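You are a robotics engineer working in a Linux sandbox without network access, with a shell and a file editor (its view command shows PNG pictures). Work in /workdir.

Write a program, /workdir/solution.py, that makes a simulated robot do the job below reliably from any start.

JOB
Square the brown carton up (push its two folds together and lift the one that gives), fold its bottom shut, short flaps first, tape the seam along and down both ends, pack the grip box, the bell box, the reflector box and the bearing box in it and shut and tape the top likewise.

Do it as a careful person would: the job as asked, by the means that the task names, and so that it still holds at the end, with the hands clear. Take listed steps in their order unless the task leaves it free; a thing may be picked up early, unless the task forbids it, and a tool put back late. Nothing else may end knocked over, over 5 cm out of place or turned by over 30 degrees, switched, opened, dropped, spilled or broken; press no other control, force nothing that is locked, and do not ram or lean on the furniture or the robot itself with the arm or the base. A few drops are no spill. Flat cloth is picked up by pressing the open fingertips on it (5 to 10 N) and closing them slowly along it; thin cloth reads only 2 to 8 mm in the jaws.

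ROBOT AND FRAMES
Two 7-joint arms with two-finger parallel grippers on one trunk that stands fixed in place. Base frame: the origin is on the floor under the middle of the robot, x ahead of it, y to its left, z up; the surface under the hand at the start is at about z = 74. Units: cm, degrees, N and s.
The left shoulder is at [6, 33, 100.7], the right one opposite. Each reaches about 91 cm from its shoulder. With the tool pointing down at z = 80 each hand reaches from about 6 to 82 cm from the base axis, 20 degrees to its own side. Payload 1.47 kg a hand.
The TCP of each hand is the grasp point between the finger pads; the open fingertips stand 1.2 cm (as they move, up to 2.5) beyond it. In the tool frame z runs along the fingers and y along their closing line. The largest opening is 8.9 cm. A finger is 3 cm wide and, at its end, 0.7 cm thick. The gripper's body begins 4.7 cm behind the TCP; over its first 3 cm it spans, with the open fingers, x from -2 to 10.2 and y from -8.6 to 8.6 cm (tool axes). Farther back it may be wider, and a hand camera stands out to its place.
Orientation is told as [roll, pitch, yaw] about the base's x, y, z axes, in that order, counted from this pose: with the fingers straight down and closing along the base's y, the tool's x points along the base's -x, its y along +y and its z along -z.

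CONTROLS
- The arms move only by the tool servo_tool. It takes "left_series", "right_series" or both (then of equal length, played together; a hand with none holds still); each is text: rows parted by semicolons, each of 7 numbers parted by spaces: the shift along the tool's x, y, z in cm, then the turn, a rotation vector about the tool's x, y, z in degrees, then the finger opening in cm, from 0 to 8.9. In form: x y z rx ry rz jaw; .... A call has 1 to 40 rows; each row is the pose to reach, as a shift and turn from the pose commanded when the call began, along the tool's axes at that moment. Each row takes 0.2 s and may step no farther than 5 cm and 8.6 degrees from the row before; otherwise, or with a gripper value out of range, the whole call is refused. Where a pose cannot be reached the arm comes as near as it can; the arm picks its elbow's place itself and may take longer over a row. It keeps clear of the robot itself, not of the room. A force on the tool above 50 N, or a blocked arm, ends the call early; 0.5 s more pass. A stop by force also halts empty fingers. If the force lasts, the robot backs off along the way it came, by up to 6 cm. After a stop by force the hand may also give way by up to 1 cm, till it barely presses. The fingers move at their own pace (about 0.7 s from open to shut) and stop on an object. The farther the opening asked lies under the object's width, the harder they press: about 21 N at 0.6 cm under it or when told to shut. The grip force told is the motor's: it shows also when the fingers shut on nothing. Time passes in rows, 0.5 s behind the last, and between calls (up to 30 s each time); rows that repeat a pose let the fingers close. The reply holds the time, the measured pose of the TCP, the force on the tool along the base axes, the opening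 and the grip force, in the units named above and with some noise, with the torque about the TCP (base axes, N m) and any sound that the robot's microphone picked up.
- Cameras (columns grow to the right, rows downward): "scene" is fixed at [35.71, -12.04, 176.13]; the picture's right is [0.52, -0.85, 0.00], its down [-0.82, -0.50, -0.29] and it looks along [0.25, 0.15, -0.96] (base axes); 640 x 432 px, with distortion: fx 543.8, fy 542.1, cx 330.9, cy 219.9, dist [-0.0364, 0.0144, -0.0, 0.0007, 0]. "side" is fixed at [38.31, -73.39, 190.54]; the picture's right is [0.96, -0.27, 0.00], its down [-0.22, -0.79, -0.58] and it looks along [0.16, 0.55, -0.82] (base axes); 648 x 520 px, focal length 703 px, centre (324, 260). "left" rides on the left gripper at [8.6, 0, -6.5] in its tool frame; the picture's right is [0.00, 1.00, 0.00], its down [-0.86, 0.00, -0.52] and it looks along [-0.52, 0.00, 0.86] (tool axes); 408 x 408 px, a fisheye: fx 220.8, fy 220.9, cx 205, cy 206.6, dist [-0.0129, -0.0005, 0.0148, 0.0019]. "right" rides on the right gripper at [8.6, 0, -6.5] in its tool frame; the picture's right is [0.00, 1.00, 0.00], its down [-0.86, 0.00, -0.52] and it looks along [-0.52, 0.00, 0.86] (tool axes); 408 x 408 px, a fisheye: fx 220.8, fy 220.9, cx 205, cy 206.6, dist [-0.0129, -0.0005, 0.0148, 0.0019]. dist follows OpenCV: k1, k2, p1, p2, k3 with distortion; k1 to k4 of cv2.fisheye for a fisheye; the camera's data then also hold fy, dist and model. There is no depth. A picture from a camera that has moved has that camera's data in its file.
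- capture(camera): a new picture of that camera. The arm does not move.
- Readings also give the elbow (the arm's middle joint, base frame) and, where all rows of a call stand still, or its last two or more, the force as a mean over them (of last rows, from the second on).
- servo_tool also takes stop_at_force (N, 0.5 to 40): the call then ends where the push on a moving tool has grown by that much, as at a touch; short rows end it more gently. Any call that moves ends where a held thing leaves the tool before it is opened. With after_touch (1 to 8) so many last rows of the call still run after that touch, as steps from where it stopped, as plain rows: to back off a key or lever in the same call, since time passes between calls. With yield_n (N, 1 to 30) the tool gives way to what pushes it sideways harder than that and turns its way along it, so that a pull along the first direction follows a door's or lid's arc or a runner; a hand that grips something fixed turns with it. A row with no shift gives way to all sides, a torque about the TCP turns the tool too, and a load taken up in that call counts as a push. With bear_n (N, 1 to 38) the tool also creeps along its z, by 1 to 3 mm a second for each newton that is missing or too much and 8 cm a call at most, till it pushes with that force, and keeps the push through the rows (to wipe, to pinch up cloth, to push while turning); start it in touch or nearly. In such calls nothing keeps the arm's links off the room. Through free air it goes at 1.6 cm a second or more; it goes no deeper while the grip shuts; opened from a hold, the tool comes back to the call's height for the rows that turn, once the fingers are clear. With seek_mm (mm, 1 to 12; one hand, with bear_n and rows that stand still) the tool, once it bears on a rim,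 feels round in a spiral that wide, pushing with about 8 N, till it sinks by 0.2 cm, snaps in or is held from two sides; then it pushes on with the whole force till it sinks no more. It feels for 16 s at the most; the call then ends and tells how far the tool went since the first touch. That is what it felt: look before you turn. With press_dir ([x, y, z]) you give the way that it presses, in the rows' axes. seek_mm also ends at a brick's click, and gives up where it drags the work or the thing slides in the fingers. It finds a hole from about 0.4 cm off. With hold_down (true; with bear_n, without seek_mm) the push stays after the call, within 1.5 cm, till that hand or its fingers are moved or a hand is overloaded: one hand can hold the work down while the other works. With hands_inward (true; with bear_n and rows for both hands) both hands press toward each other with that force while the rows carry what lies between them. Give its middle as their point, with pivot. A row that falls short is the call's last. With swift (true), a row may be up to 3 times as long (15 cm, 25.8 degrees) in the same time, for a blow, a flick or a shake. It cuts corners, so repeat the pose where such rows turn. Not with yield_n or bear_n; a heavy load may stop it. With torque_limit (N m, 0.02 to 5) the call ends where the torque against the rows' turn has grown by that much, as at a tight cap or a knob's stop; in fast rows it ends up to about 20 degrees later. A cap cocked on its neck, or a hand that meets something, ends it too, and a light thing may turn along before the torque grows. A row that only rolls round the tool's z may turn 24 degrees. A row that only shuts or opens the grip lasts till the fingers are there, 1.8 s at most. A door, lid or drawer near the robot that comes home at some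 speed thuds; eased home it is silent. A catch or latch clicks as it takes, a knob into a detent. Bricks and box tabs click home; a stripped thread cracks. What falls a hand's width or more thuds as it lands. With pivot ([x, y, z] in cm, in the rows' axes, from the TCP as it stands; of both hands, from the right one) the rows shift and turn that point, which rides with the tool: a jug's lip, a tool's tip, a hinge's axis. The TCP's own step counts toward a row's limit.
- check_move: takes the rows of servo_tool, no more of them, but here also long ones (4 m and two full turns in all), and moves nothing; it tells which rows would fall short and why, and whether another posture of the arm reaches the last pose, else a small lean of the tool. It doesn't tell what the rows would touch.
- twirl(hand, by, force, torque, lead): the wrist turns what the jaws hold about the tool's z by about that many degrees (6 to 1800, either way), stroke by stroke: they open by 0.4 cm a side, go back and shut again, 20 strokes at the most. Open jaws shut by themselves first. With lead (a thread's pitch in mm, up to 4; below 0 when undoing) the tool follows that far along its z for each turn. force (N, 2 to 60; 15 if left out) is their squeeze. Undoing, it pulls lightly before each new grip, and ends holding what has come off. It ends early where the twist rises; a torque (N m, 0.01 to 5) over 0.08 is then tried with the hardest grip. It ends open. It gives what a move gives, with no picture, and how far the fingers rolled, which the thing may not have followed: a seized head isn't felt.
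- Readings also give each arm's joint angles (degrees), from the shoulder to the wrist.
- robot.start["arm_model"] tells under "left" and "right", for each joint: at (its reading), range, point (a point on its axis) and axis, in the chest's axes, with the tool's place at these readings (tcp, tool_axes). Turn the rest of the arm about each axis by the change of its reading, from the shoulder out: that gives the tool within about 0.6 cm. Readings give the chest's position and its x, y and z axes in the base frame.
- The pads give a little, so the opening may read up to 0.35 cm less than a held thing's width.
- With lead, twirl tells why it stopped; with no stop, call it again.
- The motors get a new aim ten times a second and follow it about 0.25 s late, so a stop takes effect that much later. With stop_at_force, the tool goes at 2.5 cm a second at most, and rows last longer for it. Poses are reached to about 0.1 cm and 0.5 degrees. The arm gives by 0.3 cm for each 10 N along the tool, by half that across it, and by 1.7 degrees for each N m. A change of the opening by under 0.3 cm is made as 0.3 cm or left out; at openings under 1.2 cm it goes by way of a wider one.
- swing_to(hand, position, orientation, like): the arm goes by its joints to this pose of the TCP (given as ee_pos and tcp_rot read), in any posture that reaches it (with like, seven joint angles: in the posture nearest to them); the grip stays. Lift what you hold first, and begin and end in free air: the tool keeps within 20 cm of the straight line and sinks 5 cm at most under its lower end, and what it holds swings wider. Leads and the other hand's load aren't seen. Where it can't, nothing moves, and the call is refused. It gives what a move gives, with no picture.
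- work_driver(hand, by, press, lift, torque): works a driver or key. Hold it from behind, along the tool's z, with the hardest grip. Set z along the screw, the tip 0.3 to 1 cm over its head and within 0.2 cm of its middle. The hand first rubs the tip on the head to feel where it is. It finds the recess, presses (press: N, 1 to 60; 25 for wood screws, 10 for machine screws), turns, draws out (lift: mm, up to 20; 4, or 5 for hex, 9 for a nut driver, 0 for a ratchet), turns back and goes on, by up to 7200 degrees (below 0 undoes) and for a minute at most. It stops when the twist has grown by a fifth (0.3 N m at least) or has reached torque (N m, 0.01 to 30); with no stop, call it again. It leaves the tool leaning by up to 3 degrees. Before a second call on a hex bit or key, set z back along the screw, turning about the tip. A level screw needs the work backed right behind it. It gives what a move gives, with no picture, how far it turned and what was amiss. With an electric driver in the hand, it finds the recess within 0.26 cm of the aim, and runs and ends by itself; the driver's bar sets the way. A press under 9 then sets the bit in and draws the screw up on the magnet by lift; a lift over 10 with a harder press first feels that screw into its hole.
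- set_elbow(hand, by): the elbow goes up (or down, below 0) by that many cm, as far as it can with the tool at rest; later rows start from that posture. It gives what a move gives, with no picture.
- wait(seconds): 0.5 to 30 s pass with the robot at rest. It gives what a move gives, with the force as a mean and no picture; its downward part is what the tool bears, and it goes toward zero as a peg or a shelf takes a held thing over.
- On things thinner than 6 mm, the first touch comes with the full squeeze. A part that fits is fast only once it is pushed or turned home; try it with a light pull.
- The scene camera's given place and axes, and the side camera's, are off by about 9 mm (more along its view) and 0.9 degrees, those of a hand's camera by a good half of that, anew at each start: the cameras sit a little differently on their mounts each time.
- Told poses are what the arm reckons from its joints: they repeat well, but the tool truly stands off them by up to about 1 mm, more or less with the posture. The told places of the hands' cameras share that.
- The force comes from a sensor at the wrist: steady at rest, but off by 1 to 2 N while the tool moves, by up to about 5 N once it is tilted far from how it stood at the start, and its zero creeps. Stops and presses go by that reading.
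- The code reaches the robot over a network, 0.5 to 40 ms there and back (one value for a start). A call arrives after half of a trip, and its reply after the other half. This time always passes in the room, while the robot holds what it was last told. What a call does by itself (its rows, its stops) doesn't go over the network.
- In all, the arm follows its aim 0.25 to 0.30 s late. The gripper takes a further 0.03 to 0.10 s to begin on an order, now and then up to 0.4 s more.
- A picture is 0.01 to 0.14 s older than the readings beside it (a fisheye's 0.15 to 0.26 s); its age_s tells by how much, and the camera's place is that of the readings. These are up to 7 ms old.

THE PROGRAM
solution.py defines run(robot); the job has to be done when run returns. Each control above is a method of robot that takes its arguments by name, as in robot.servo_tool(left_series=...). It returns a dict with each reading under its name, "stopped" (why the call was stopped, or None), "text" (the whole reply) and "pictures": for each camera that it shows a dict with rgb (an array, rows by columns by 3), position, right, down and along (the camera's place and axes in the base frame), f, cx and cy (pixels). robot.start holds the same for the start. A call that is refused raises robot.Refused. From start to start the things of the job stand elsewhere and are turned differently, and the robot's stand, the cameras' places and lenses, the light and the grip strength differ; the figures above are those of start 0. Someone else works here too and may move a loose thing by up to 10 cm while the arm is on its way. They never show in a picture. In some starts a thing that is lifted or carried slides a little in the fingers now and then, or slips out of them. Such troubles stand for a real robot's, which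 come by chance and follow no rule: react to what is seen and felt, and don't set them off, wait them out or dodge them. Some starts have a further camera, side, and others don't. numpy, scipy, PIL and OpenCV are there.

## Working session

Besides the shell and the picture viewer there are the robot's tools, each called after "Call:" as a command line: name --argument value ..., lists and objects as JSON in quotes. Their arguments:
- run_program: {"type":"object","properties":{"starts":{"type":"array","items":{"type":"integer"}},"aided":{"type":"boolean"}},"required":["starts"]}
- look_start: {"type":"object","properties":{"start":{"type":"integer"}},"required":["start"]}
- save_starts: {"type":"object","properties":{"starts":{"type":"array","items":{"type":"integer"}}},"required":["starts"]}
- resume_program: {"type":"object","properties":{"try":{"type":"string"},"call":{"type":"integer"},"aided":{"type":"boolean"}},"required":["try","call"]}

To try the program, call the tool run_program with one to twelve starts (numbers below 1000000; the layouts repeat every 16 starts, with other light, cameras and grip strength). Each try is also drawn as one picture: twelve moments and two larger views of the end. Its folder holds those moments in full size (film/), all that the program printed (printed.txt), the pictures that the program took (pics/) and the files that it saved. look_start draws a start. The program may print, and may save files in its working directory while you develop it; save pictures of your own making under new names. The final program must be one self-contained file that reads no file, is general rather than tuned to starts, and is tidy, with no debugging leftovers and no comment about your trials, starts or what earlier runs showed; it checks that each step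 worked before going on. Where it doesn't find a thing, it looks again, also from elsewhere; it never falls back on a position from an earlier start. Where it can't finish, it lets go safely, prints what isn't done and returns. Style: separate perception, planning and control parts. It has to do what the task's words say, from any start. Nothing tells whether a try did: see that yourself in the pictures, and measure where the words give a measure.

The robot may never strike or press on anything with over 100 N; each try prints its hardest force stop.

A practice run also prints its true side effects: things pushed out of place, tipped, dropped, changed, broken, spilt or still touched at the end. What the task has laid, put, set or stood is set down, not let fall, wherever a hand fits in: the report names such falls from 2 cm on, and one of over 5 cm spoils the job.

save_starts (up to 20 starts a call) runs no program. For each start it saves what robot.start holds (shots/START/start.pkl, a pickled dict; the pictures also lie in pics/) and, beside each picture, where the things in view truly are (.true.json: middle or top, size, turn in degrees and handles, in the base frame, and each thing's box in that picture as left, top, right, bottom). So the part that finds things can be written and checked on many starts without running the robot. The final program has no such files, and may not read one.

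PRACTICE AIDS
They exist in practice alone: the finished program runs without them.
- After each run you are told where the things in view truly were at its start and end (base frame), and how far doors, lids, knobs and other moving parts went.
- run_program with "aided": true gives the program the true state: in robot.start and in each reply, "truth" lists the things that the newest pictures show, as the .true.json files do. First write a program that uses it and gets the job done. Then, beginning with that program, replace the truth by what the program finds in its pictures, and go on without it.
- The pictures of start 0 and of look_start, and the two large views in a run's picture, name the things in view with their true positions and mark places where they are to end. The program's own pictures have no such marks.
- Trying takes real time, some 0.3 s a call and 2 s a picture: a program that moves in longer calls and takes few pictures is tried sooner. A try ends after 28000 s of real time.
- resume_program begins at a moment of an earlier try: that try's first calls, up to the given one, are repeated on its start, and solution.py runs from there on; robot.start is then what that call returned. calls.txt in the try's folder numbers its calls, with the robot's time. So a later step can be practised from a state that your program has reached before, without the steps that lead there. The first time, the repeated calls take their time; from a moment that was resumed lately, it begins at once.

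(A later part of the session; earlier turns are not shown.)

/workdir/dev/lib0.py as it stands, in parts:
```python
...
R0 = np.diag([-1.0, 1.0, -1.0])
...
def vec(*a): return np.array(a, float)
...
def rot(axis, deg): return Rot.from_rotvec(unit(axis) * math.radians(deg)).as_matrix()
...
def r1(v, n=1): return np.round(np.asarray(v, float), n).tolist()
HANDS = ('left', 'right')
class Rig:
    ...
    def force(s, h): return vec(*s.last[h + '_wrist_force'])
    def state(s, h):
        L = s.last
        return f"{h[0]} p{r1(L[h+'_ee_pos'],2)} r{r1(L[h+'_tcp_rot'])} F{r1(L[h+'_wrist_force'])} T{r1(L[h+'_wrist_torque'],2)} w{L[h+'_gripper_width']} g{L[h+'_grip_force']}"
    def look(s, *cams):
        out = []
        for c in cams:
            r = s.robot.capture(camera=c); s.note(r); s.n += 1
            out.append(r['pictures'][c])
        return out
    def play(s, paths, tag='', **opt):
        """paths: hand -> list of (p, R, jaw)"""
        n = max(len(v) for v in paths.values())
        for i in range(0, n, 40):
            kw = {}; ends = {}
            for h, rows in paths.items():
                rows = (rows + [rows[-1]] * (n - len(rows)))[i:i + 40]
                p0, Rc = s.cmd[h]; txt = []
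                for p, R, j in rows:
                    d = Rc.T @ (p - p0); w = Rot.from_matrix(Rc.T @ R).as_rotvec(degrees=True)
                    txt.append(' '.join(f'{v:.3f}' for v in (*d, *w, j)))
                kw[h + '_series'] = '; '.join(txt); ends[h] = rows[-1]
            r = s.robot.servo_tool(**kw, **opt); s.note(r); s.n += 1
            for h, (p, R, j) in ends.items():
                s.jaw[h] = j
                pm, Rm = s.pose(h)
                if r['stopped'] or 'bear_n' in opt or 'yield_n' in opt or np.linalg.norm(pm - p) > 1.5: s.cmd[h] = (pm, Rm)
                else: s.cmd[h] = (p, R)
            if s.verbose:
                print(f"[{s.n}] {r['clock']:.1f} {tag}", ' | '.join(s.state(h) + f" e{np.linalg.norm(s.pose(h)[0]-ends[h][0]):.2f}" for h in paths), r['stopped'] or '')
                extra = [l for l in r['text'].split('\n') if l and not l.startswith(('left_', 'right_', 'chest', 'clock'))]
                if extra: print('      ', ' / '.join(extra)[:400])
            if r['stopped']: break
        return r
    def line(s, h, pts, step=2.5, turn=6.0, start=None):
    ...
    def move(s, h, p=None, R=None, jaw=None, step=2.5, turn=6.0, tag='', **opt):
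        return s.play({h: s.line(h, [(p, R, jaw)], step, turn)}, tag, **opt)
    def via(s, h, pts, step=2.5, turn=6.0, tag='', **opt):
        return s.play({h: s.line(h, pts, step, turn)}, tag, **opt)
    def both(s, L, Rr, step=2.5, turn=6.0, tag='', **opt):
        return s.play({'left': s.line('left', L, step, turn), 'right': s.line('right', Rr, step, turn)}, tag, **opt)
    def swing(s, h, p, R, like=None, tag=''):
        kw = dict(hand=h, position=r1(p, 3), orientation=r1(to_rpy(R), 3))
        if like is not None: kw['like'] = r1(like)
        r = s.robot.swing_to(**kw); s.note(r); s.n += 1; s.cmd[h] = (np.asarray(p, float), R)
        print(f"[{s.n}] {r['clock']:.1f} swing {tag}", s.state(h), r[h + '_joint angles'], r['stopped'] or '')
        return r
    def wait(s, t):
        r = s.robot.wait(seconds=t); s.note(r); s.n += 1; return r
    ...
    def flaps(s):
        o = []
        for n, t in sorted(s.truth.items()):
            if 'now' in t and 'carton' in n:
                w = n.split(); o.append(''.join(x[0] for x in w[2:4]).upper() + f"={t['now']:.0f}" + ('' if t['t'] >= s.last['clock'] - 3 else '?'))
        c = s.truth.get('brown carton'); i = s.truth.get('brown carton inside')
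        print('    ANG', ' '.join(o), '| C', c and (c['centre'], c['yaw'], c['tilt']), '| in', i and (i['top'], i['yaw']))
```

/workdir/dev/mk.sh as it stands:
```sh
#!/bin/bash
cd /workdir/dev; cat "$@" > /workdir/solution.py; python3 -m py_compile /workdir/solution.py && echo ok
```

View /tmp/m.png

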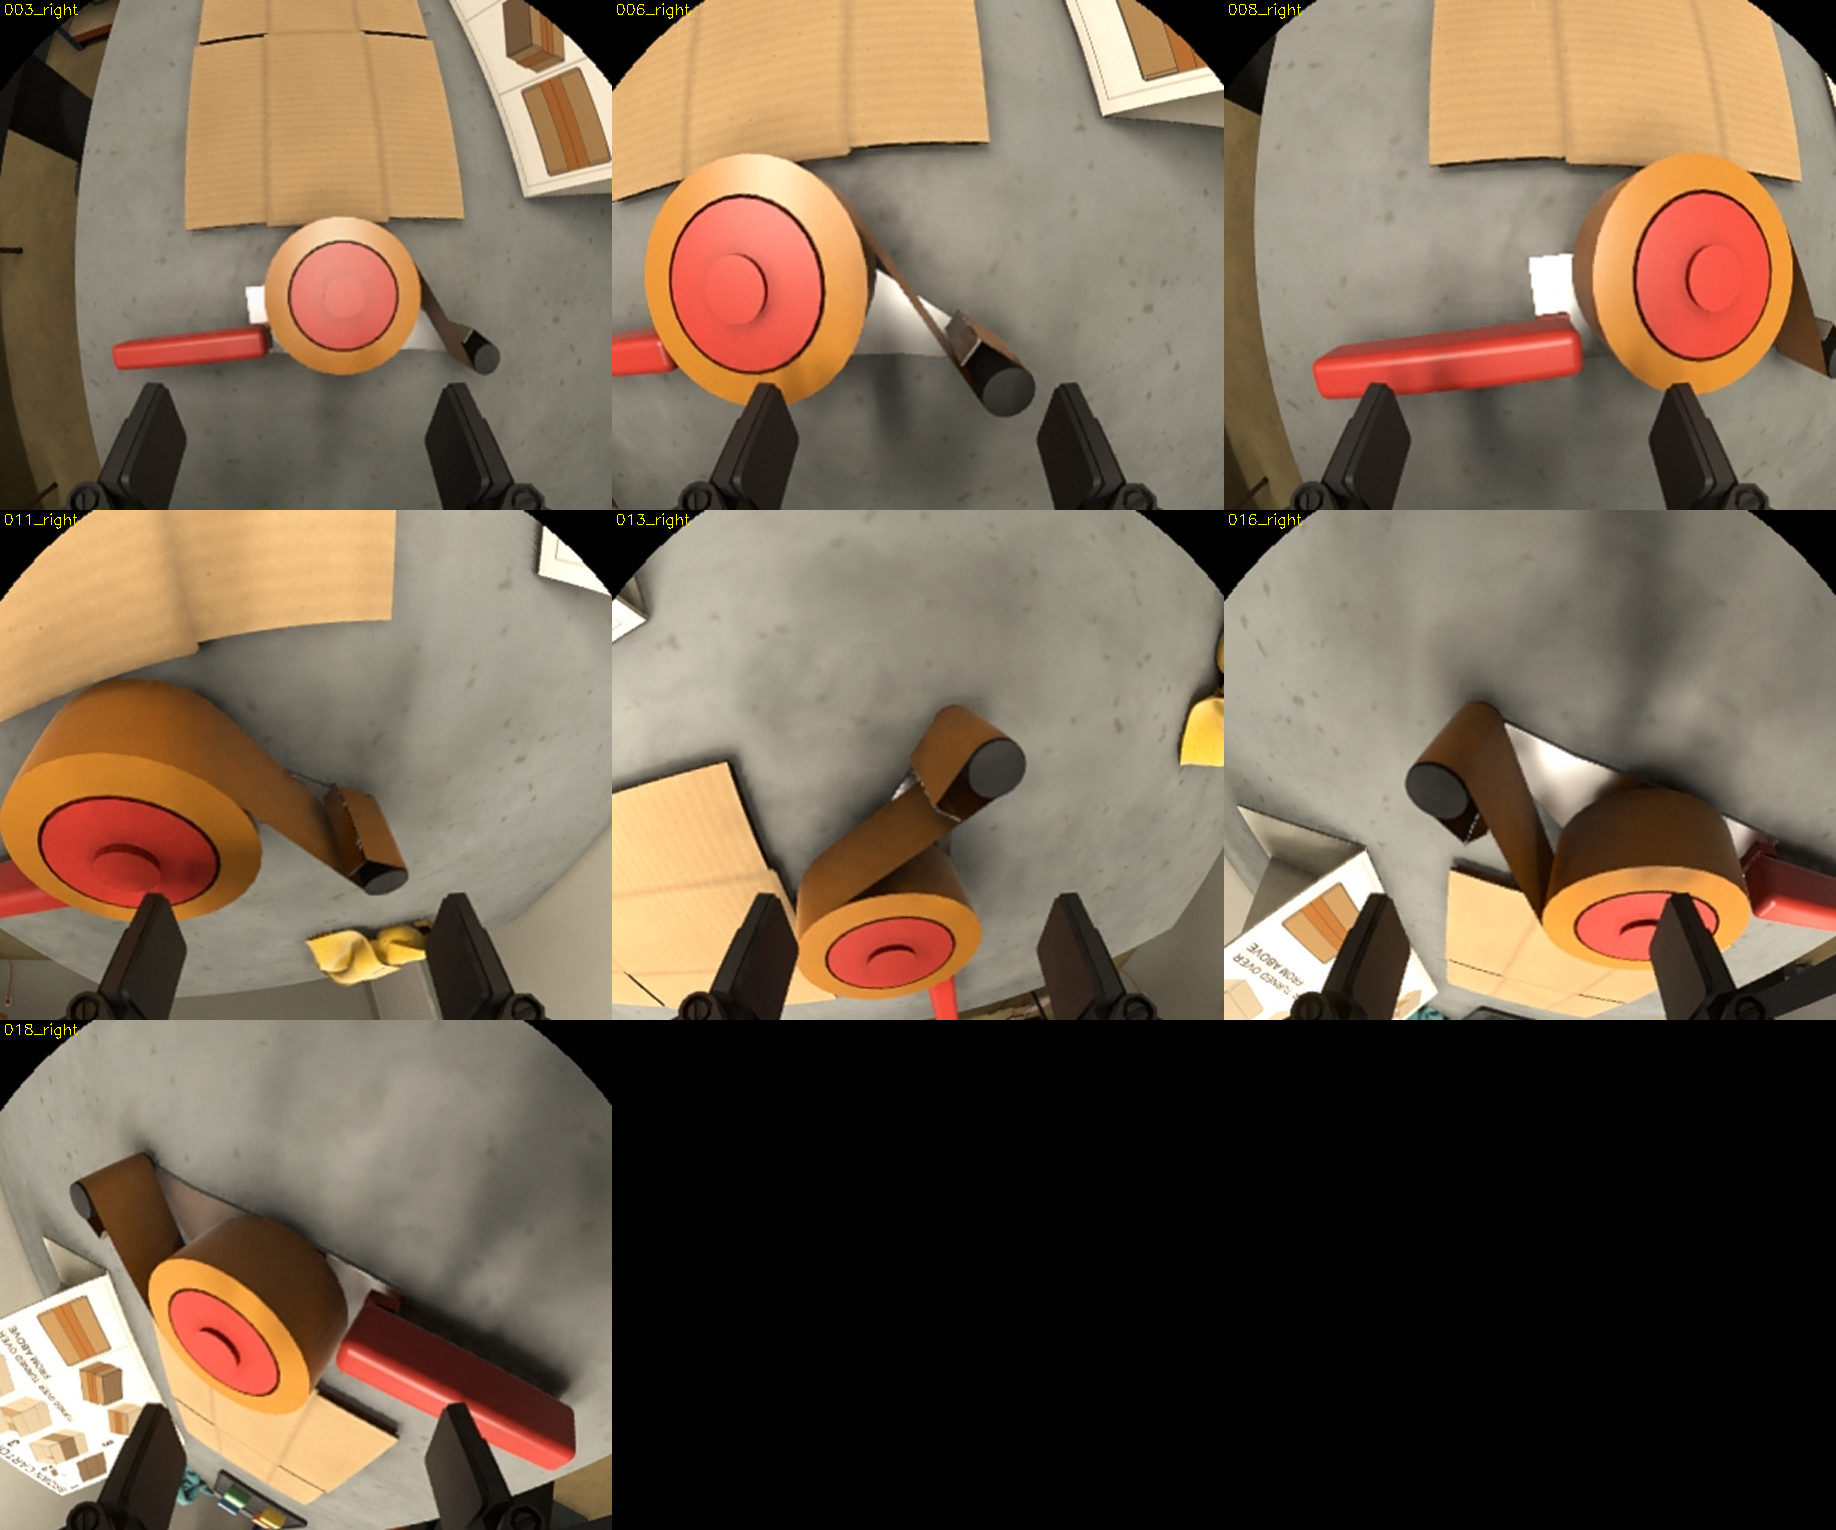

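```bash
cd /workdir/dev && cat > camlib.py <<'E'
import json,cv2,numpy as np,glob
class Cam:
    def __init__(s,d):
        s.rgb=d.get('rgb'); s.p=np.array(d['position'],float)
        M=np.array([d['right'],d['down'],d['along']],float); u,_,v=np.linalg.svd(M); s.M=u@v
        s.f=np.array([d['f'],d.get('fy',d['f'])]); s.c=np.array([d['cx'],d['cy']]); s.k=np.array(d.get('dist',[0]*5),float); s.fish=d.get('model')=='fisheye'
    def proj(s,P):
        P=np.asarray(P,float); q=(P-s.p)@s.M.T; k=s.k
        if s.fish:
            r=np.hypot(q[...,0],q[...,1])+1e-9; t=np.arctan2(r,q[...,2]); t2=t*t
            d=t*(1+t2*(k[0]+t2*(k[1]+t2*(k[2]+t2*k[3]))))
            return q[...,:2]*(d/r)[...,None]*s.f+s.c
        x,y=q[...,0]/q[...,2],q[...,1]/q[...,2]; r2=x*x+y*y; g=1+r2*(k[0]+r2*(k[1]+r2*k[4]))
        return np.stack([x*g+2*k[2]*x*y+k[3]*(r2+2*x*x),y*g+k[2]*(r2+2*y*y)+2*k[3]*x*y],-1)*s.f+s.c
    def ray(s,uv):
        uv=np.asarray(uv,float).reshape(-1,1,2); K=np.array([[s.f[0],0,s.c[0]],[0,s.f[1],s.c[1]],[0,0,1]])
        n=(cv2.fisheye.undistortPoints(uv,K,s.k[:4]) if s.fish else cv2.undistortPoints(uv,K,s.k)).reshape(-1,2)
        d=np.c_[n,np.ones(len(n))]@s.M; return d/np.linalg.norm(d,axis=1)[:,None]
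    def hit(s,uv,z):
        d=s.ray(uv); return s.p+d*((z-s.p[2])/d[:,2])[:,None]
    def ortho(s,o,ex,ey,w,h,res):
        """image col = ex, row = ey, origin at top-left"""
        u,v=np.meshgrid(np.arange(int(w/res))*res,np.arange(int(h/res))*res)
        uv=s.proj(np.asarray(o,float)+u[...,None]*np.asarray(ex,float)+v[...,None]*np.asarray(ey,float)).astype(np.float32)
        return cv2.remap(s.rgb,uv[...,0],uv[...,1],cv2.INTER_CUBIC)
def load(run,name):
    b=run if isinstance(run,str) else sorted(glob.glob(f'/workdir/runs/{run:03d}_*'))[0]
    d=json.load(open(f'{b}/pics/{name}.json')); d['rgb']=cv2.imread(f'{b}/pics/{name}.png')[...,::-1].copy(); return Cam(d)
def grid(im,res,x0,y0,sx=1,sy=-1,every=1,lab=2):
    im=im.copy(); h,w=im.shape[:2]; ov=im.copy()
    for k in np.arange(0,w*res,every):
        c=int(round(k/res)); cv2.line(ov,(c,0),(c,h),(0,255,255),1)
        if round(x0+sx*k)%lab==0: cv2.putText(im,f'{x0+sx*k:g}',(c+1,10),0,0.35,(255,255,0),1); cv2.putText(ov,f'{x0+sx*k:g}',(c+1,10),0,0.35,(255,255,0),1)
    for k in np.arange(0,h*res,every):
        c=int(round(k/res)); cv2.line(ov,(0,c),(w,c),(0,255,255),1)
        if round(y0+sy*k)%lab==0: cv2.putText(im,f'{y0+sy*k:g}',(0,c-1),0,0.35,(255,255,0),1); cv2.putText(ov,f'{y0+sy*k:g}',(0,c-1),0,0.35,(255,255,0),1)
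    return cv2.addWeighted(im,0.8,ov,0.2,0)
def save(im,f='/tmp/m.png'): cv2.imwrite(f,np.ascontiguousarray(im[...,::-1]))
E
python3 - <<'E'
import sys; sys.path.insert(0,'/workdir/dev')
from camlib import *
a=np.radians(7); ex=np.array([np.cos(a),np.sin(a),0]); ey=np.array([-np.sin(a),np.cos(a),0]); H=np.array([53.0,-49.2,0])
res=0.025
def v(n,z,x0,w): return grid(load(3,n).ortho(H+x0*ex+10*ey+[0,0,z],ex,-ey,w,14,res),res,x0,10)
top=np.hstack([v('008_right',78.3,-8,17),v('003_right',79.6,7,20)])
bot=np.hstack([v('006_right',79.6,9,18),v('013_right',79.6,8,19)])
save(np.vstack([top,bot]))
E
```

```text
(no output)
```

View /tmp/m.png

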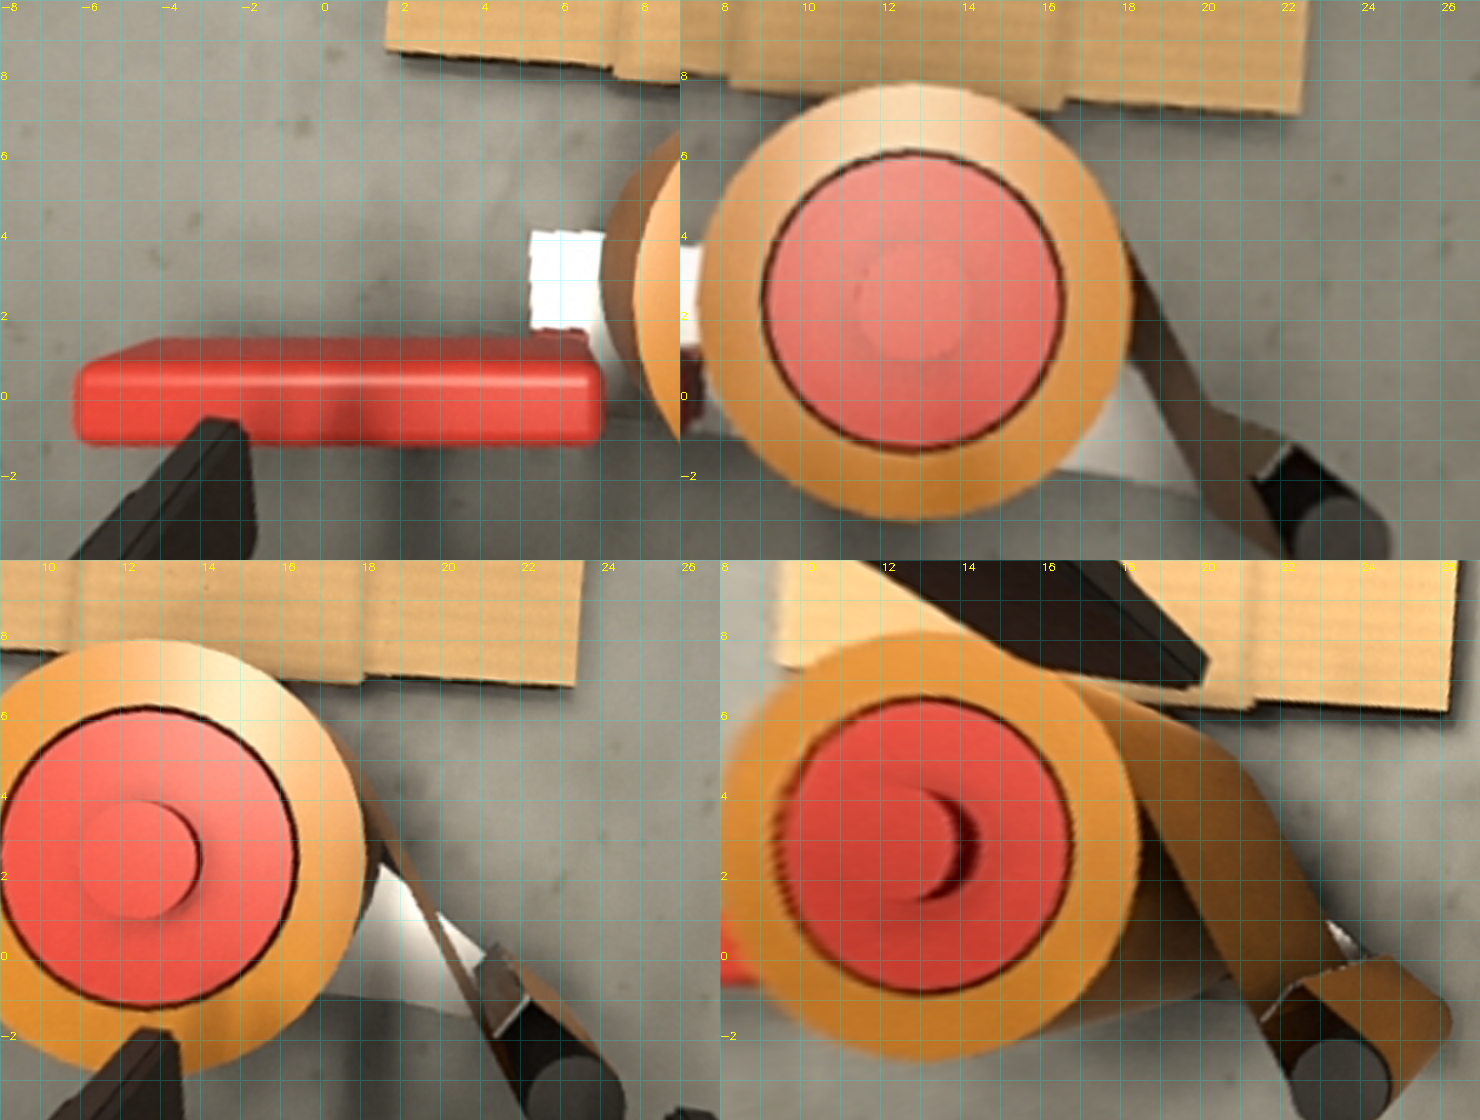

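```bash
cd /workdir/dev && python3 - <<'E'
from camlib import *
res=0.3
ims=[]
for i in range(16):
    c=load(f'/workdir/shots/{i}','000_scene')
    im=c.ortho([110,55,74.5],[0,-1,0],[-1,0,0],140,80,res)
    im=grid(im,res,55,110,sx=-1,sy=-1,every=10,lab=5)
    cv2.putText(im,str(i),(30,40),0,1,(255,0,0),2)
    ims.append(im)
save(np.vstack([np.hstack(ims[r*4:r*4+4]) for r in range(4)]))
E
```

```text
(no output)
```

View /tmp/m.png

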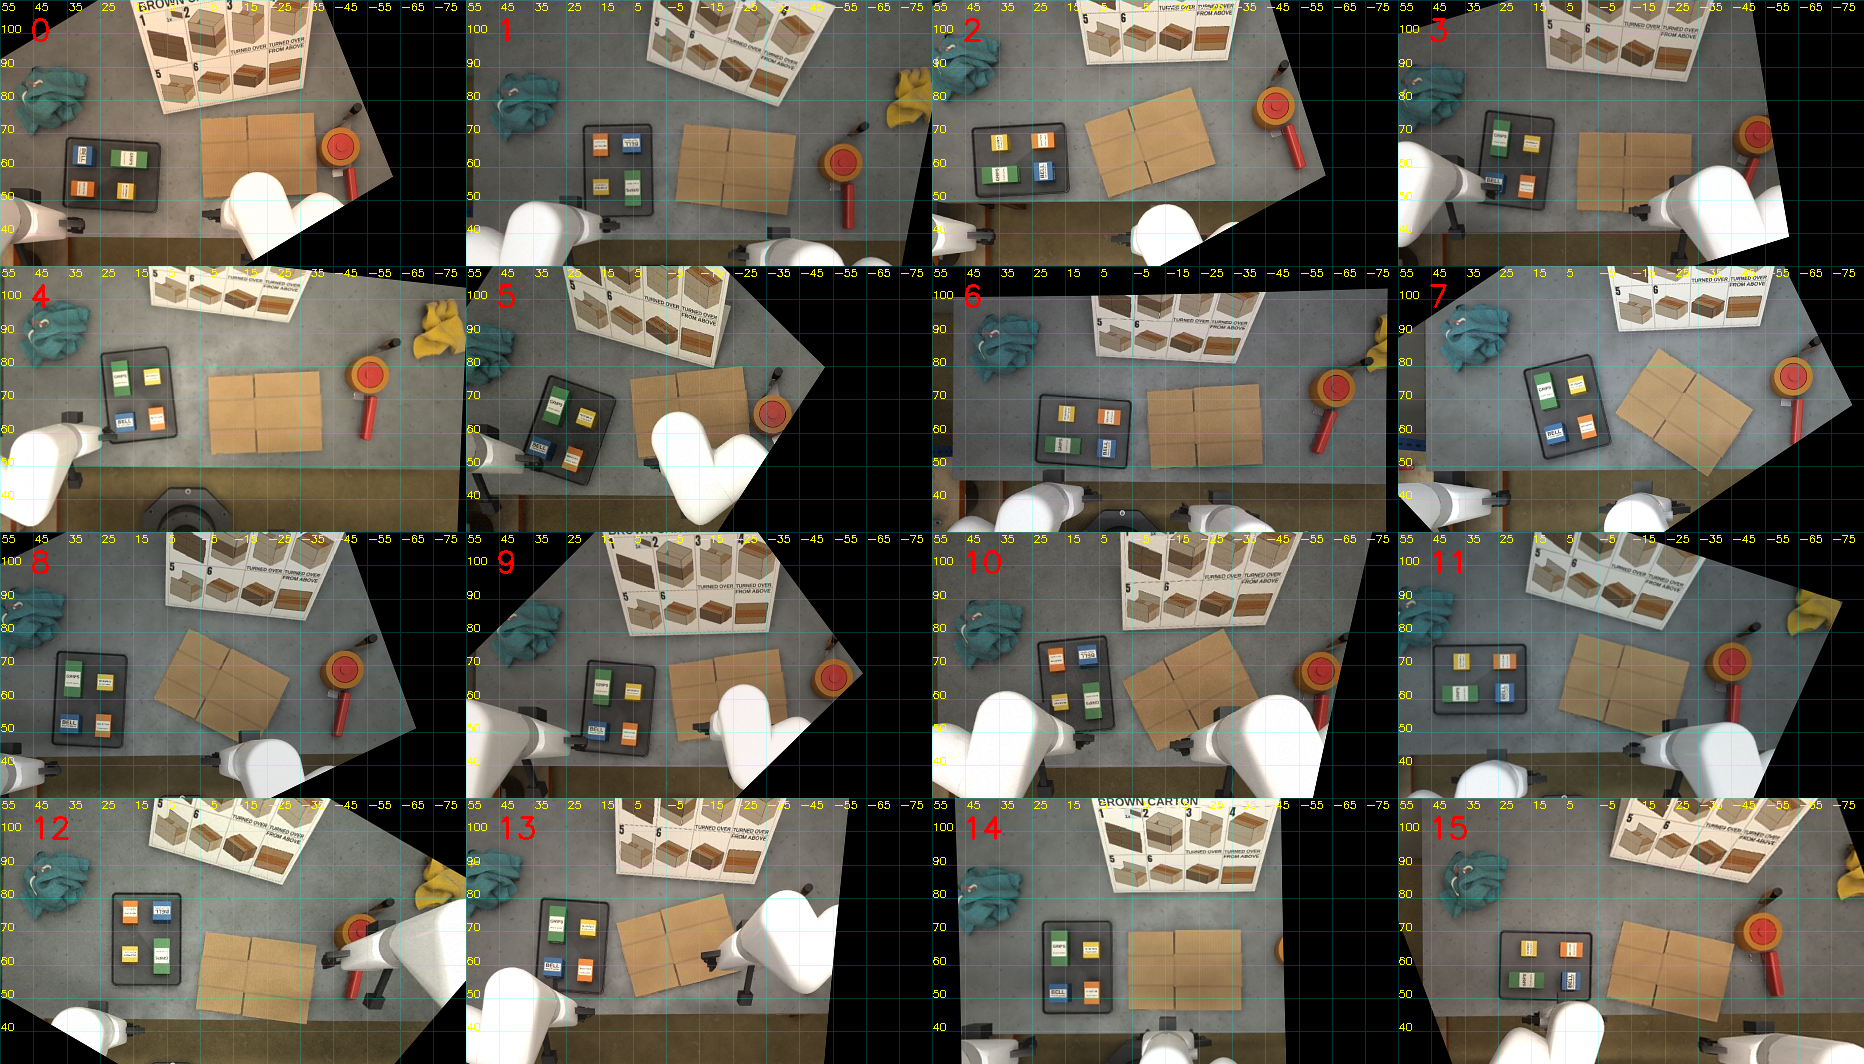

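```bash
cd /workdir/dev && cat > e2.py <<'E'
def run(robot):
    g = Rig(robot)
    xc=58.5; yA=-3.0; yB=-23.0; yC=-37.0
    RL = rot(X,-35)@R0   # fingers point toward -y
    RR = rot(X,15)@rot(Z,-90)@rot(Z,90)@R0
    print(r1(RL[:,2],2), r1(RR[:,2],2))
    tipL=vec(xc,yA+2.2,78); tipR=vec(xc,yC-2.5,78)
    g.both([(tipL-2.5*RL[:,2]+vec(0,0,8),RL,0),(tipL-2.5*RL[:,2],)],[(tipR-2.5*RR[:,2]+vec(0,0,8),RR,0),(tipR-2.5*RR[:,2],)],step=3)
    for h in HANDS:
        g.move(h,g.cmd[h][0]-5*Z,step=0.25,stop_at_force=3,tag='table')
        print(g.last[h+'_joint angles'])
        g.move(h,g.cmd[h][0]+0.15*Z)
    g.move('left',g.cmd['left'][0]-1.6*Y,step=0.3,stop_at_force=2,tag='A')
    g.look('scene','left'); g.flaps()
    g.move('right',g.cmd['right'][0]+4*Y,step=0.15,stop_at_force=5,tag='C')
    g.wait(0.5); print(g.state('left'),g.state('right'))
    g.look('scene','right'); g.flaps()
    p0=g.cmd['right'][0].copy()
    prev=2
    for a in (10,20,40,60,80,90,95):
        pts=[(p0+vec(0,14*(1-math.cos(math.radians(b)))+0.1,14*math.sin(math.radians(b))-0.5),) for b in np.linspace(prev,a,6)[1:]]
        prev=a
        g.via('right',pts,tag=f'arc{a}'); print('     ',g.state('left')); g.flaps()
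        if a in (20,60,90): g.look('side'); g.flaps()
    g.look('scene','right','left')
    g.move('right',g.cmd['right'][0]-5*Y,step=0.5); g.flaps()
    g.look('side'); g.flaps()
    g.wait(5); g.look('side'); g.flaps()
E
./mk.sh lib0.py e2.py; sed -i "s/if l and not l.startswith(('left_', 'right_', 'chest', 'clock'))/if l and not l.startswith(('left_', 'right_', 'chest', 'clock')) and 'joints allow' not in l/" lib0.py; ./mk.sh lib0.py e2.py
```

```text
ok
ok
```

Call:
run_program --starts '[14]' --aided true

```text
start 14: the program ran to its end; ended at 40 s after 29 calls; force stops 2, the hardest at 58 N; side effects: spares tray was pushed out of place; picture: runs/004_start14/film.png
truly, at the start (base frame, cm): grip box middle [65.0, 16.5, 75.9], turned -90.0 degrees; brown carton inside top [54.2, -13.0, 81.3], turned -90.0 degrees; bell box middle [52.0, 16.5, 76.4], turned -90.0 degrees; reflector box middle [52.0, 7.2, 75.7], turned -90.0 degrees; bearing box middle [64.5, 7.2, 75.9], turned -90.0 degrees; brown carton front bottom flap middle [50.1, -13.0, 74.2], turned to 0.0 degrees (shut 90.0, open 0.0); brown carton left bottom flap middle [50.5, -10.0, 74.8], turned to 0.0 degrees (shut 90.0, open 0.0); brown carton back bottom flap middle [50.1, -27.0, 75.1], turned to 0.0 degrees (shut 90.0, open 0.0); brown carton left wall middle [58.5, -10.0, 74.8], turned to 2.0 degrees (shut 90.0, open 0.0); brown carton right bottom flap middle [50.5, -30.0, 74.4], turned to -0.0 degrees (shut 90.0, open 0.0); brown carton back wall middle [58.5, -27.0, 75.1], turned to 178.0 degrees (shut 90.0, open 0.0); brown carton right wall middle [58.5, -30.0, 74.4], turned to 2.0 degrees (shut 90.0, open 0.0); brown carton left top flap middle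 [66.4, -10.0, 74.8], turned to 0.0 degrees (shut 90.0, open 0.0); brown carton front top flap middle [66.8, -13.0, 74.2], turned to 0.0 degrees (shut 90.0, open 0.0); brown carton back top flap middle [66.8, -27.0, 75.1], turned to 0.0 degrees (shut 90.0, open 0.0); black spares tray middle [59.5, 12.0, 74.7], turned -90.0 degrees
truly, at the end (base frame, cm): brown carton middle [60.1, -2.8, 74.2], turned -94.0 degrees; grip box middle [66.9, 22.0, 75.9], turned -94.0 degrees; brown carton inside top [55.9, -2.6, 81.4], turned -94.0 degrees; bell box middle [53.9, 22.8, 76.4], turned -93.0 degrees; reflector box middle [53.3, 13.5, 75.7], turned -93.0 degrees; bearing box middle [65.8, 12.8, 75.9], turned -94.0 degrees; brown carton left wall middle [60.3, 0.2, 74.8], turned to 2.0 degrees (shut 90.0, open 0.0); brown carton left top flap middle [68.3, -0.3, 74.8], turned to 0.1 degrees (shut 90.0, open 0.0); brown carton left bottom flap middle [52.3, 0.7, 74.8], turned to 0.1 degrees (shut 90.0, open 0.0); brown carton front top flap middle [68.5, -3.4, 74.2], turned to -0.0 degrees (shut 90.0, open 0.0); brown carton front bottom flap middle [51.7, -2.3, 74.2], turned to -0.0 degrees (shut 90.0, open 0.0); black spares tray middle [61.1, 17.9, 74.7], turned -94.0 degrees; brown carton right wall middle [59.0, -19.8, 74.4], turned to 2.0 degrees (shut 90.0, open 0.0); brown carton back wall middle [59.2, -16.8, 75.1], turned to 178.0 degrees (shut 90.0, open 0.0); brown carton right bottom flap middle [51.1, -19.3, 74.4], turned to -0.0 degrees (shut 90.0, open 0.0); brown carton back top flap middle [67.6, -17.3, 75.0], turned to 0.3 degrees (shut 90.0, open 0.0)
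truly, parts that move: brown carton front bottom flap turns from 90 (shut) to 0 (open) degrees: 0 at the start, 0 to 0 on the way, -0 at the end; brown carton left bottom flap turns from 90 (shut) to 0 (open) degrees: 0 at the start, 0 to 0.1 on the way, 0.1 at the end; brown carton back bottom flap turns from 90 (shut) to 0 (open) degrees: 0 at the start, 0 to 0 on the way, 0 at the end; brown carton left wall turns from 90 (shut) to 0 (open) degrees: 2 at the start, 2 to 2.1 on the way, 2 at the end; brown carton right bottom flap turns from 90 (shut) to 0 (open) degrees: -0 at the start, -0 to -0 on the way, -0 at the end; brown carton back wall turns from 90 (shut) to 0 (open) degrees: 178 at the start, 178 to 178 on the way, 178 at the end; brown carton right wall turns from 90 (shut) to 0 (open) degrees: 2 at the start, 2 to 2 on the way, 2 at the end; brown carton left top flap turns from 90 (shut) to 0 (open) degrees: 0 at the start, 0 to 0.1 on the way, 0.1 at the end
4] F[0.5, -1.9, -0.1] T[-0.12, 0.03, 0.05] w0.0 g0.1 e4.07 stopped in row 5 (right hand): the force on the tool passed its limit at 58 N (the readings are from after the stop); the commanded pose is now the measured one
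       stops so far: 1, the hardest at 58 N / stopped in row 5 (right hand): the force on the tool passed its limit at 58 N (the readings are from after the stop); the commanded pose is now the measured one
      l p[59.82, 1.36, 77.89] r[-33.9, -0.5, 0.5] F[-1.5, 3.8, 5.3] T[0.06, 0.11, -0.11] w0.0 g15.7
    ANG BB=0 BT=0? BW=178 FB=0 FT=0 LB=0 LT=0 LW=2 RB=-0 RT=-0 RW=2 | C ([59.4, -6.9, 77.9], -91.0, 22) | in ([55.2, -4.1, 84.6], -91.0)
[20] 30.9 arc90 r p[59.07, -26.06, 90.81] r[10.8, -1.0, -4.1] F[-0.7, -38.2, 14.9] T[-0.58, -0.02, 0.2] w0.68 g18.7 e2.76 
       stops so far: 1, the hardest at 58 N
      l p[60.76, 2.93, 78.56] r[-33.2, -0.9, 1.2] F[-1.4, 25.4, 18.6] T[0.28, 0.27, -0.38] w0.0 g14.6
    ANG BB=0? BT=0? BW=178 FB=0 FT=0 LB=0 LT=0 LW=2 RB=-0 RT=-0 RW=2 | C ([60.0, -4.0, 78.3], -92.0, 25) | in ([55.9, -0.8, 84.8], -92.0)
    ANG BB=0? BT=0? BW=178 FB=0 FT=0 LB=0 LT=0 LW=2 RB=-0 RT=-0 RW=2 | C ([60.0, -4.0, 78.3], -92.0, 25) | in ([55.9, -0.8, 84.8], -92.0)
[22] 32.0 arc95 r p[58.86, -24.75, 90.3] r[9.8, -0.6, -4.9] F[0.6, 0.2, -0.7] T[-0.03, 0.04, 0.01] w1.72 g0.3 e2.55 stopped in row 3 (right hand): the force on the tool passed its limit at 54 N (the readings are from after the stop); the commanded pose is now the measured one
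       stops so far: 2, the hardest at 58 N / stopped in row 3 (right hand): the force on the tool passed its limit at 54 N (the readings are from after the stop); the commanded pose is now the measured one
      l p[61.21, 3.54, 79.06] r[-32.8, -0.9, 1.1] F[0.7, 0.9, 0.9] T[-0.07, 0.04, -0.05] w0.0 g16.0
    ANG BB=0? BT=0 BW=178 FB=0 FT=0 LB=0 LT=0 LW=2 RB=-0 RT=-0 RW=2 | C ([60.2, -2.2, 77.7], -93.0, 20) | in ([56.1, 0.6, 84.4], -93.0)
[26] 34.7  r p[58.83, -29.8, 90.31] r[10.3, -0.8, -5.1] F[0.1, 0.7, 0.0] T[-0.09, 0.01, 0.03] w0.0 g16.3 e0.06 
       stops so far: 2, the hardest at 58 N
    ANG BB=0? BT=0 BW=178 FB=-0 FT=-0 LB=0 LT=0 LW=2 RB=-0 RT=-0 RW=2 | C ([60.1, -2.8, 74.2], -94.0, 0) | in ([55.9, -2.6, 81.4], -94.0)
    ANG BB=0? BT=0 BW=178 FB=-0 FT=-0 LB=0 LT=0 LW=2 RB=-0 RT=-0 RW=2 | C ([60.1, -2.8, 74.2], -94.0, 0) | in ([55.9, -2.6, 81.4], -94.0)
    ANG BB=0? BT=0? BW=178 FB=-0 FT=-0 LB=0 LT=0 LW=2 RB=-0 RT=-0 RW=2 | C ([60.1, -2.8, 74.2], -94.0, 0) | in ([55.9, -2.6, 81.4], -94.0)
```

```bash
cd /workdir/dev; cut -c1-220 ../runs/004_start14/printed.txt | head -32
```

```text
[0.0, -0.57, -0.82] [0.0, 0.26, -0.97]
[1] 3.4  l p[58.46, 0.56, 80.09] r[-35.1, -0.1, -0.1] F[0.1, 0.2, 0.0] T[-0.02, 0.0, 0.0] w0.0 g15.8 e0.09 | r p[58.55, -40.19, 80.38] r[15.0, -0.1, 0.0] F[-0.1, 0.7, 0.4] T[-0.09, -0.02, 0.0] w0.0 g11.1 e0.07 
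[2] 7.4 table l p[58.49, 0.54, 76.27] r[-35.1, 0.0, 0.0] F[-0.1, -0.2, 0.8] T[0.02, 0.03, -0.01] w0.0 g16.2 e1.23 stopped in row 18 (left hand): the force on the tool changed by as much as was asked; the commanded pose n
       stopped in row 18 (left hand): the force on the tool changed by as much as was asked; the commanded pose now lies on the row's line, as far along as the tool got
[-20.2, 54.9, 49.7, 106.5, -10.9, 23.3, -159.1]
[3] 8.2  l p[58.49, 0.64, 76.37] r[-35.1, 0.0, 0.0] F[-0.1, -0.4, 0.2] T[-0.01, -0.02, 0.01] w0.0 g15.3 e0.11 
[4] 12.3 table r p[58.48, -40.18, 76.46] r[15.0, -0.1, 0.0] F[0.0, 0.6, 0.7] T[-0.1, 0.0, 0.02] w0.0 g11.2 e1.05 stopped in row 18 (right hand): the force on the tool changed by as much as was asked; the commanded pose n
       stopped in row 18 (right hand): the force on the tool changed by as much as was asked; the commanded pose now lies on the row's line, as far along as the tool got
[111.4, -58.2, -115.2, 108.5, -46.6, 53.9, -164.1]
[5] 13.1  r p[58.47, -40.19, 76.55] r[15.0, -0.1, -0.1] F[0.0, 0.5, 0.4] T[-0.09, -0.01, 0.02] w0.0 g11.2 e0.06 
[6] 14.8 A l p[58.47, -0.96, 76.35] r[-35.1, 0.0, 0.0] F[-0.1, -0.1, -0.1] T[-0.01, -0.01, 0.01] w0.0 g15.6 e0.12 
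    ANG BB=0 BT=0 BW=178 FB=0 FT=0 LB=0 LT=0 LW=2 RB=-0 RT=-0 RW=2 | C ([58.5, -13.0, 74.2], -90.0, 0) | in ([54.2, -13.0, 81.3], -90.0)
[9] 19.7 C r p[58.44, -37.57, 76.61] r[14.9, -0.1, 0.0] F[-0.2, -0.4, 0.2] T[-0.11, -0.04, -0.01] w0.0 g10.7 e1.39 stopped in row 21 (right hand): the force on the tool changed by as much as was asked; the commanded pose
       stopped in row 21 (right hand): the force on the tool changed by as much as was asked; the commanded pose now lies on the row's line, as far along as the tool got
l p[58.59, -0.7, 76.39] r[-35.1, 0.0, 0.0] F[0.2, 1.4, 0.4] T[0.01, 0.01, -0.01] w0.0 g15.7 r p[58.45, -37.59, 76.61] r[14.9, -0.1, -0.1] F[-0.2, -0.3, 0.1] T[-0.12, -0.05, 0.0] w0.0 g11.4
    ANG BB=0 BT=0 BW=178 FB=0? FT=0? LB=0 LT=0 LW=2 RB=-0 RT=-0 RW=2 | C ([58.6, -12.4, 74.2], -90.0, 0) | in ([54.4, -12.4, 81.3], -90.0)
[13] 22.4 arc10 r p[58.47, -37.37, 78.53] r[14.8, -0.1, -0.1] F[-0.1, -2.6, -0.2] T[-0.16, -0.03, 0.01] w0.0 g11.1 e0.12 
      l p[58.63, -0.61, 76.41] r[-35.0, 0.0, 0.0] F[-0.1, 2.8, 0.6] T[0.04, -0.01, -0.01] w0.0 g15.7
    ANG BB=0 BT=0 BW=178 FB=0? FT=0? LB=0 LT=0 LW=2 RB=-0 RT=-0 RW=2 | C ([58.6, -12.3, 74.7], -90.0, 3) | in ([54.4, -11.9, 81.9], -90.0)
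[14] 24.0 arc20 r p[58.49, -36.97, 80.89] r[14.7, -0.1, -0.3] F[-0.1, -4.9, 0.5] T[-0.18, -0.02, 0.0] w0.0 g10.4 e0.35 
      l p[58.64, -0.48, 76.38] r[-34.9, -0.1, 0.1] F[-0.2, 4.4, 0.9] T[0.09, -0.02, -0.02] w0.0 g15.2
    ANG BB=0 BT=0 BW=178 FB=0? FT=0? LB=0 LT=0 LW=2 RB=-0 RT=-0 RW=2 | C ([58.6, -12.1, 75.4], -90.0, 7) | in ([54.4, -11.2, 82.6], -90.0)
    ANG BB=0 BT=0 BW=178 FB=0 FT=0? LB=0 LT=0 LW=2 RB=-0 RT=-0 RW=2 | C ([58.6, -12.1, 75.4], -90.0, 7) | in ([54.4, -11.2, 82.6], -90.0)
[16] 25.6 arc40 r p[58.62, -35.3, 85.34] r[14.1, -0.2, -0.8] F[0.1, -15.1, 4.0] T[-0.37, 0.0, 0.01] w0.0 g11.1 e1.14 
      l p[58.86, 0.04, 76.49] r[-34.6, 0.0, 0.2] F[-0.9, 12.1, 4.4] T[0.17, 0.05, -0.13] w0.0 g15.9
    ANG BB=0 BT=0 BW=178 FB=0 FT=0 LB=0 LT=0 LW=2 RB=-0 RT=-0 RW=2 | C ([58.8, -11.3, 76.7], -90.0, 15) | in ([54.6, -9.4, 83.7], -90.0)
[17] 27.1 arc60 r p[58.89, -32.41, 88.75] r[13.5, -0.5, -1.3] F[0.2, -27.4, 10.2] T[-0.48, -0.06, 0.07] w0.0 g11.0 e2.06 
      l p[59.35, 0.45, 77.2] r[-34.4, -0.5, 0.5] F[0.7, 18.5, 14.5] T[0.23, 0.15, -0.17] w0.0 g16.4
    ANG BB=0 BT=0? BW=178 FB=0 FT=0 LB=0 LT=0 LW=2 RB=-0 RT=-0? RW=2 | C ([59.2, -9.3, 77.7], -91.0, 21) | in ([55.0, -6.7, 84.4], -91.0)
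    ANG BB=0 BT=0? BW=178 FB=0 FT=0 LB=0 LT=0 LW=2 RB=-0 RT=-0 RW=2 | C ([59.2, -9.3, 77.7], -91.0, 21) | in ([55.0, -6.7, 84.4], -91.0)
[19] 28.6 arc80 r p[58.81, -29.93, 89.45] r[12.2, -0.6, -2.4] F[0.5, -1.9, -0.1] T[-0.12, 0.03, 0.05] w0.0 g0.1 e4.07 stopped in row 5 (right hand): the force on the tool passed its limit at 58 N (the readings are from a
       stops so far: 1, the hardest at 58 N / stopped in row 5 (right hand): the force on the tool passed its limit at 58 N (the readings are from after the stop); the commanded pose is now the measured one
```

View /workdir/runs/004_start14/film.png

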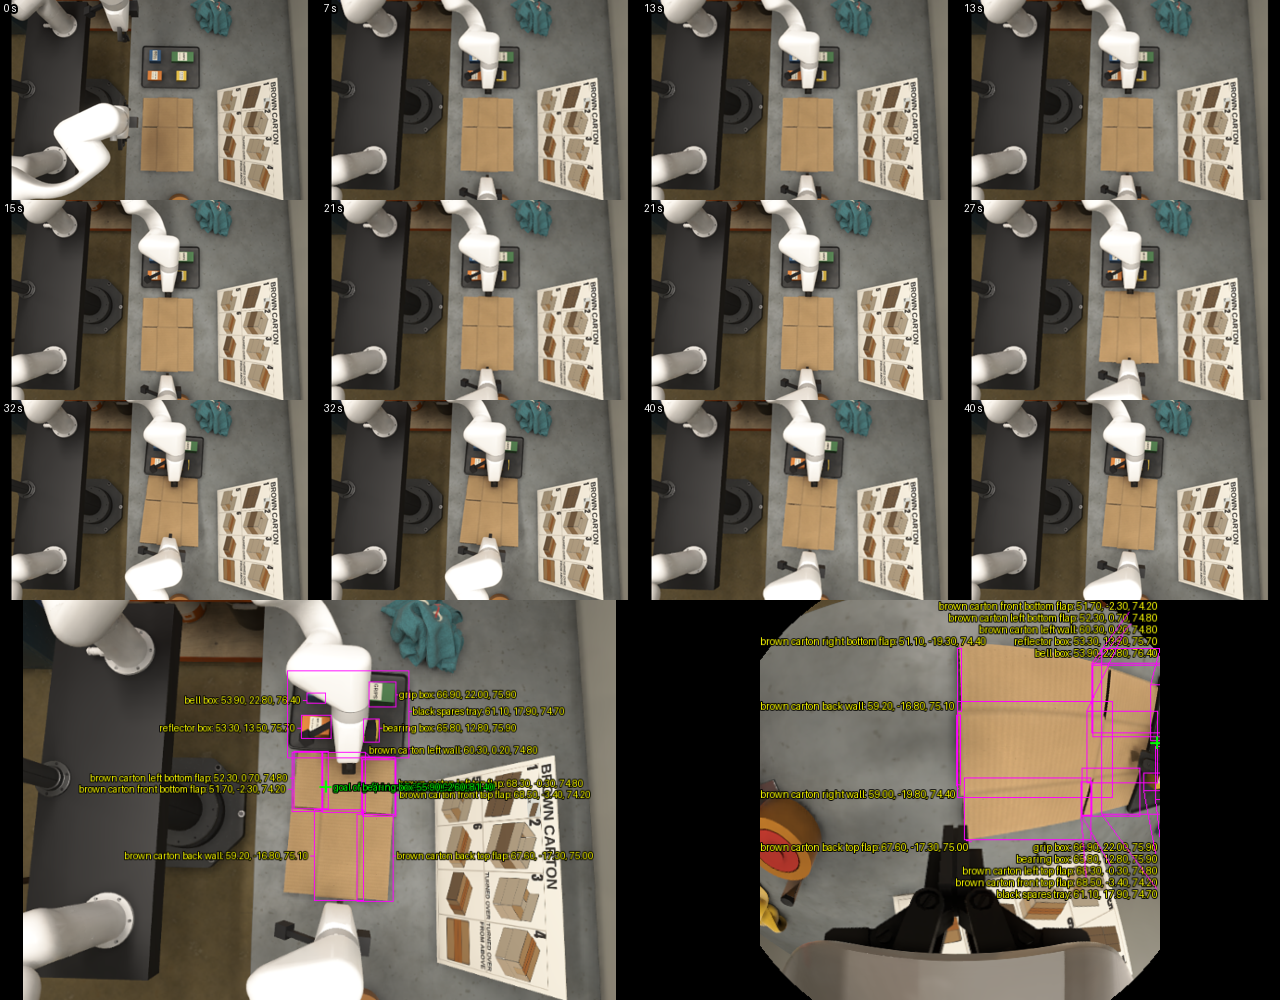

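```bash
cd /workdir/dev && python3 - <<'E'
s=open('lib0.py').read()
s=s.replace("""for h in paths), r['stopped'] or '')
                extra = [l for l in r['text'].split('\\n') if l and not l.startswith(('left_', 'right_', 'chest', 'clock')) and 'joints allow' not in l]""","""for h in paths), short(r['stopped']))
                extra = [l for l in r['text'].split('\\n') if l and not l.startswith(('left_', 'right_', 'chest', 'clock', 'stop')) and 'joints allow' not in l]""")
s=s.replace("HANDS = ","def short(t):\n    if not t: return ''\n    return 'TOUCH' if 'as much as was asked' in t else t[:110]\nHANDS = ")
open('lib0.py','w').write(s)
E
cat > e2.py <<'E'
def run(robot):
    g = Rig(robot)
    xc=58.5; yA=-3.0; yB=-23.0; yC=-37.0
    RL = rot(X,-4)@R0   # fingers point toward -y
    RR = rot(X,4)@R0
    tipL=vec(xc,yA+1.5,76); tipR=vec(xc,yC-1.5,76)
    g.both([(tipL-2.5*RL[:,2]+vec(0,0,8),RL,0),(tipL-2.5*RL[:,2],)],[(tipR-2.5*RR[:,2]+vec(0,0,8),RR,0),(tipR-2.5*RR[:,2],)],step=3)
    for h in HANDS:
        g.move(h,g.cmd[h][0]-3*Z,step=0.25,stop_at_force=3,tag='table')
        g.move(h,g.cmd[h][0]+0.05*Z)
    g.move('right',g.cmd['right'][0]+4*Y,step=0.15,stop_at_force=5,tag='C')
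    g.look('scene'); g.flaps()
    for k in range(3):
        g.both([(g.cmd['left'][0]-0.25*Y,)],[(g.cmd['right'][0]+0.25*Y,)]); g.flaps()
    g.wait(2); print(g.state('left'),g.state('right'))
    g.move('right',g.cmd['right'][0]+1.0*Z,step=0.3); g.flaps()
    for k in range(7):
        g.both([(g.cmd['left'][0]-0.25*Y,)],[(g.cmd['right'][0]+0.25*Y,)]); g.flaps()
        if abs(g.force('left')[1])>42: break
    g.look('side','right')
E
./mk.sh lib0.py e2.py
```

```text
ok
```

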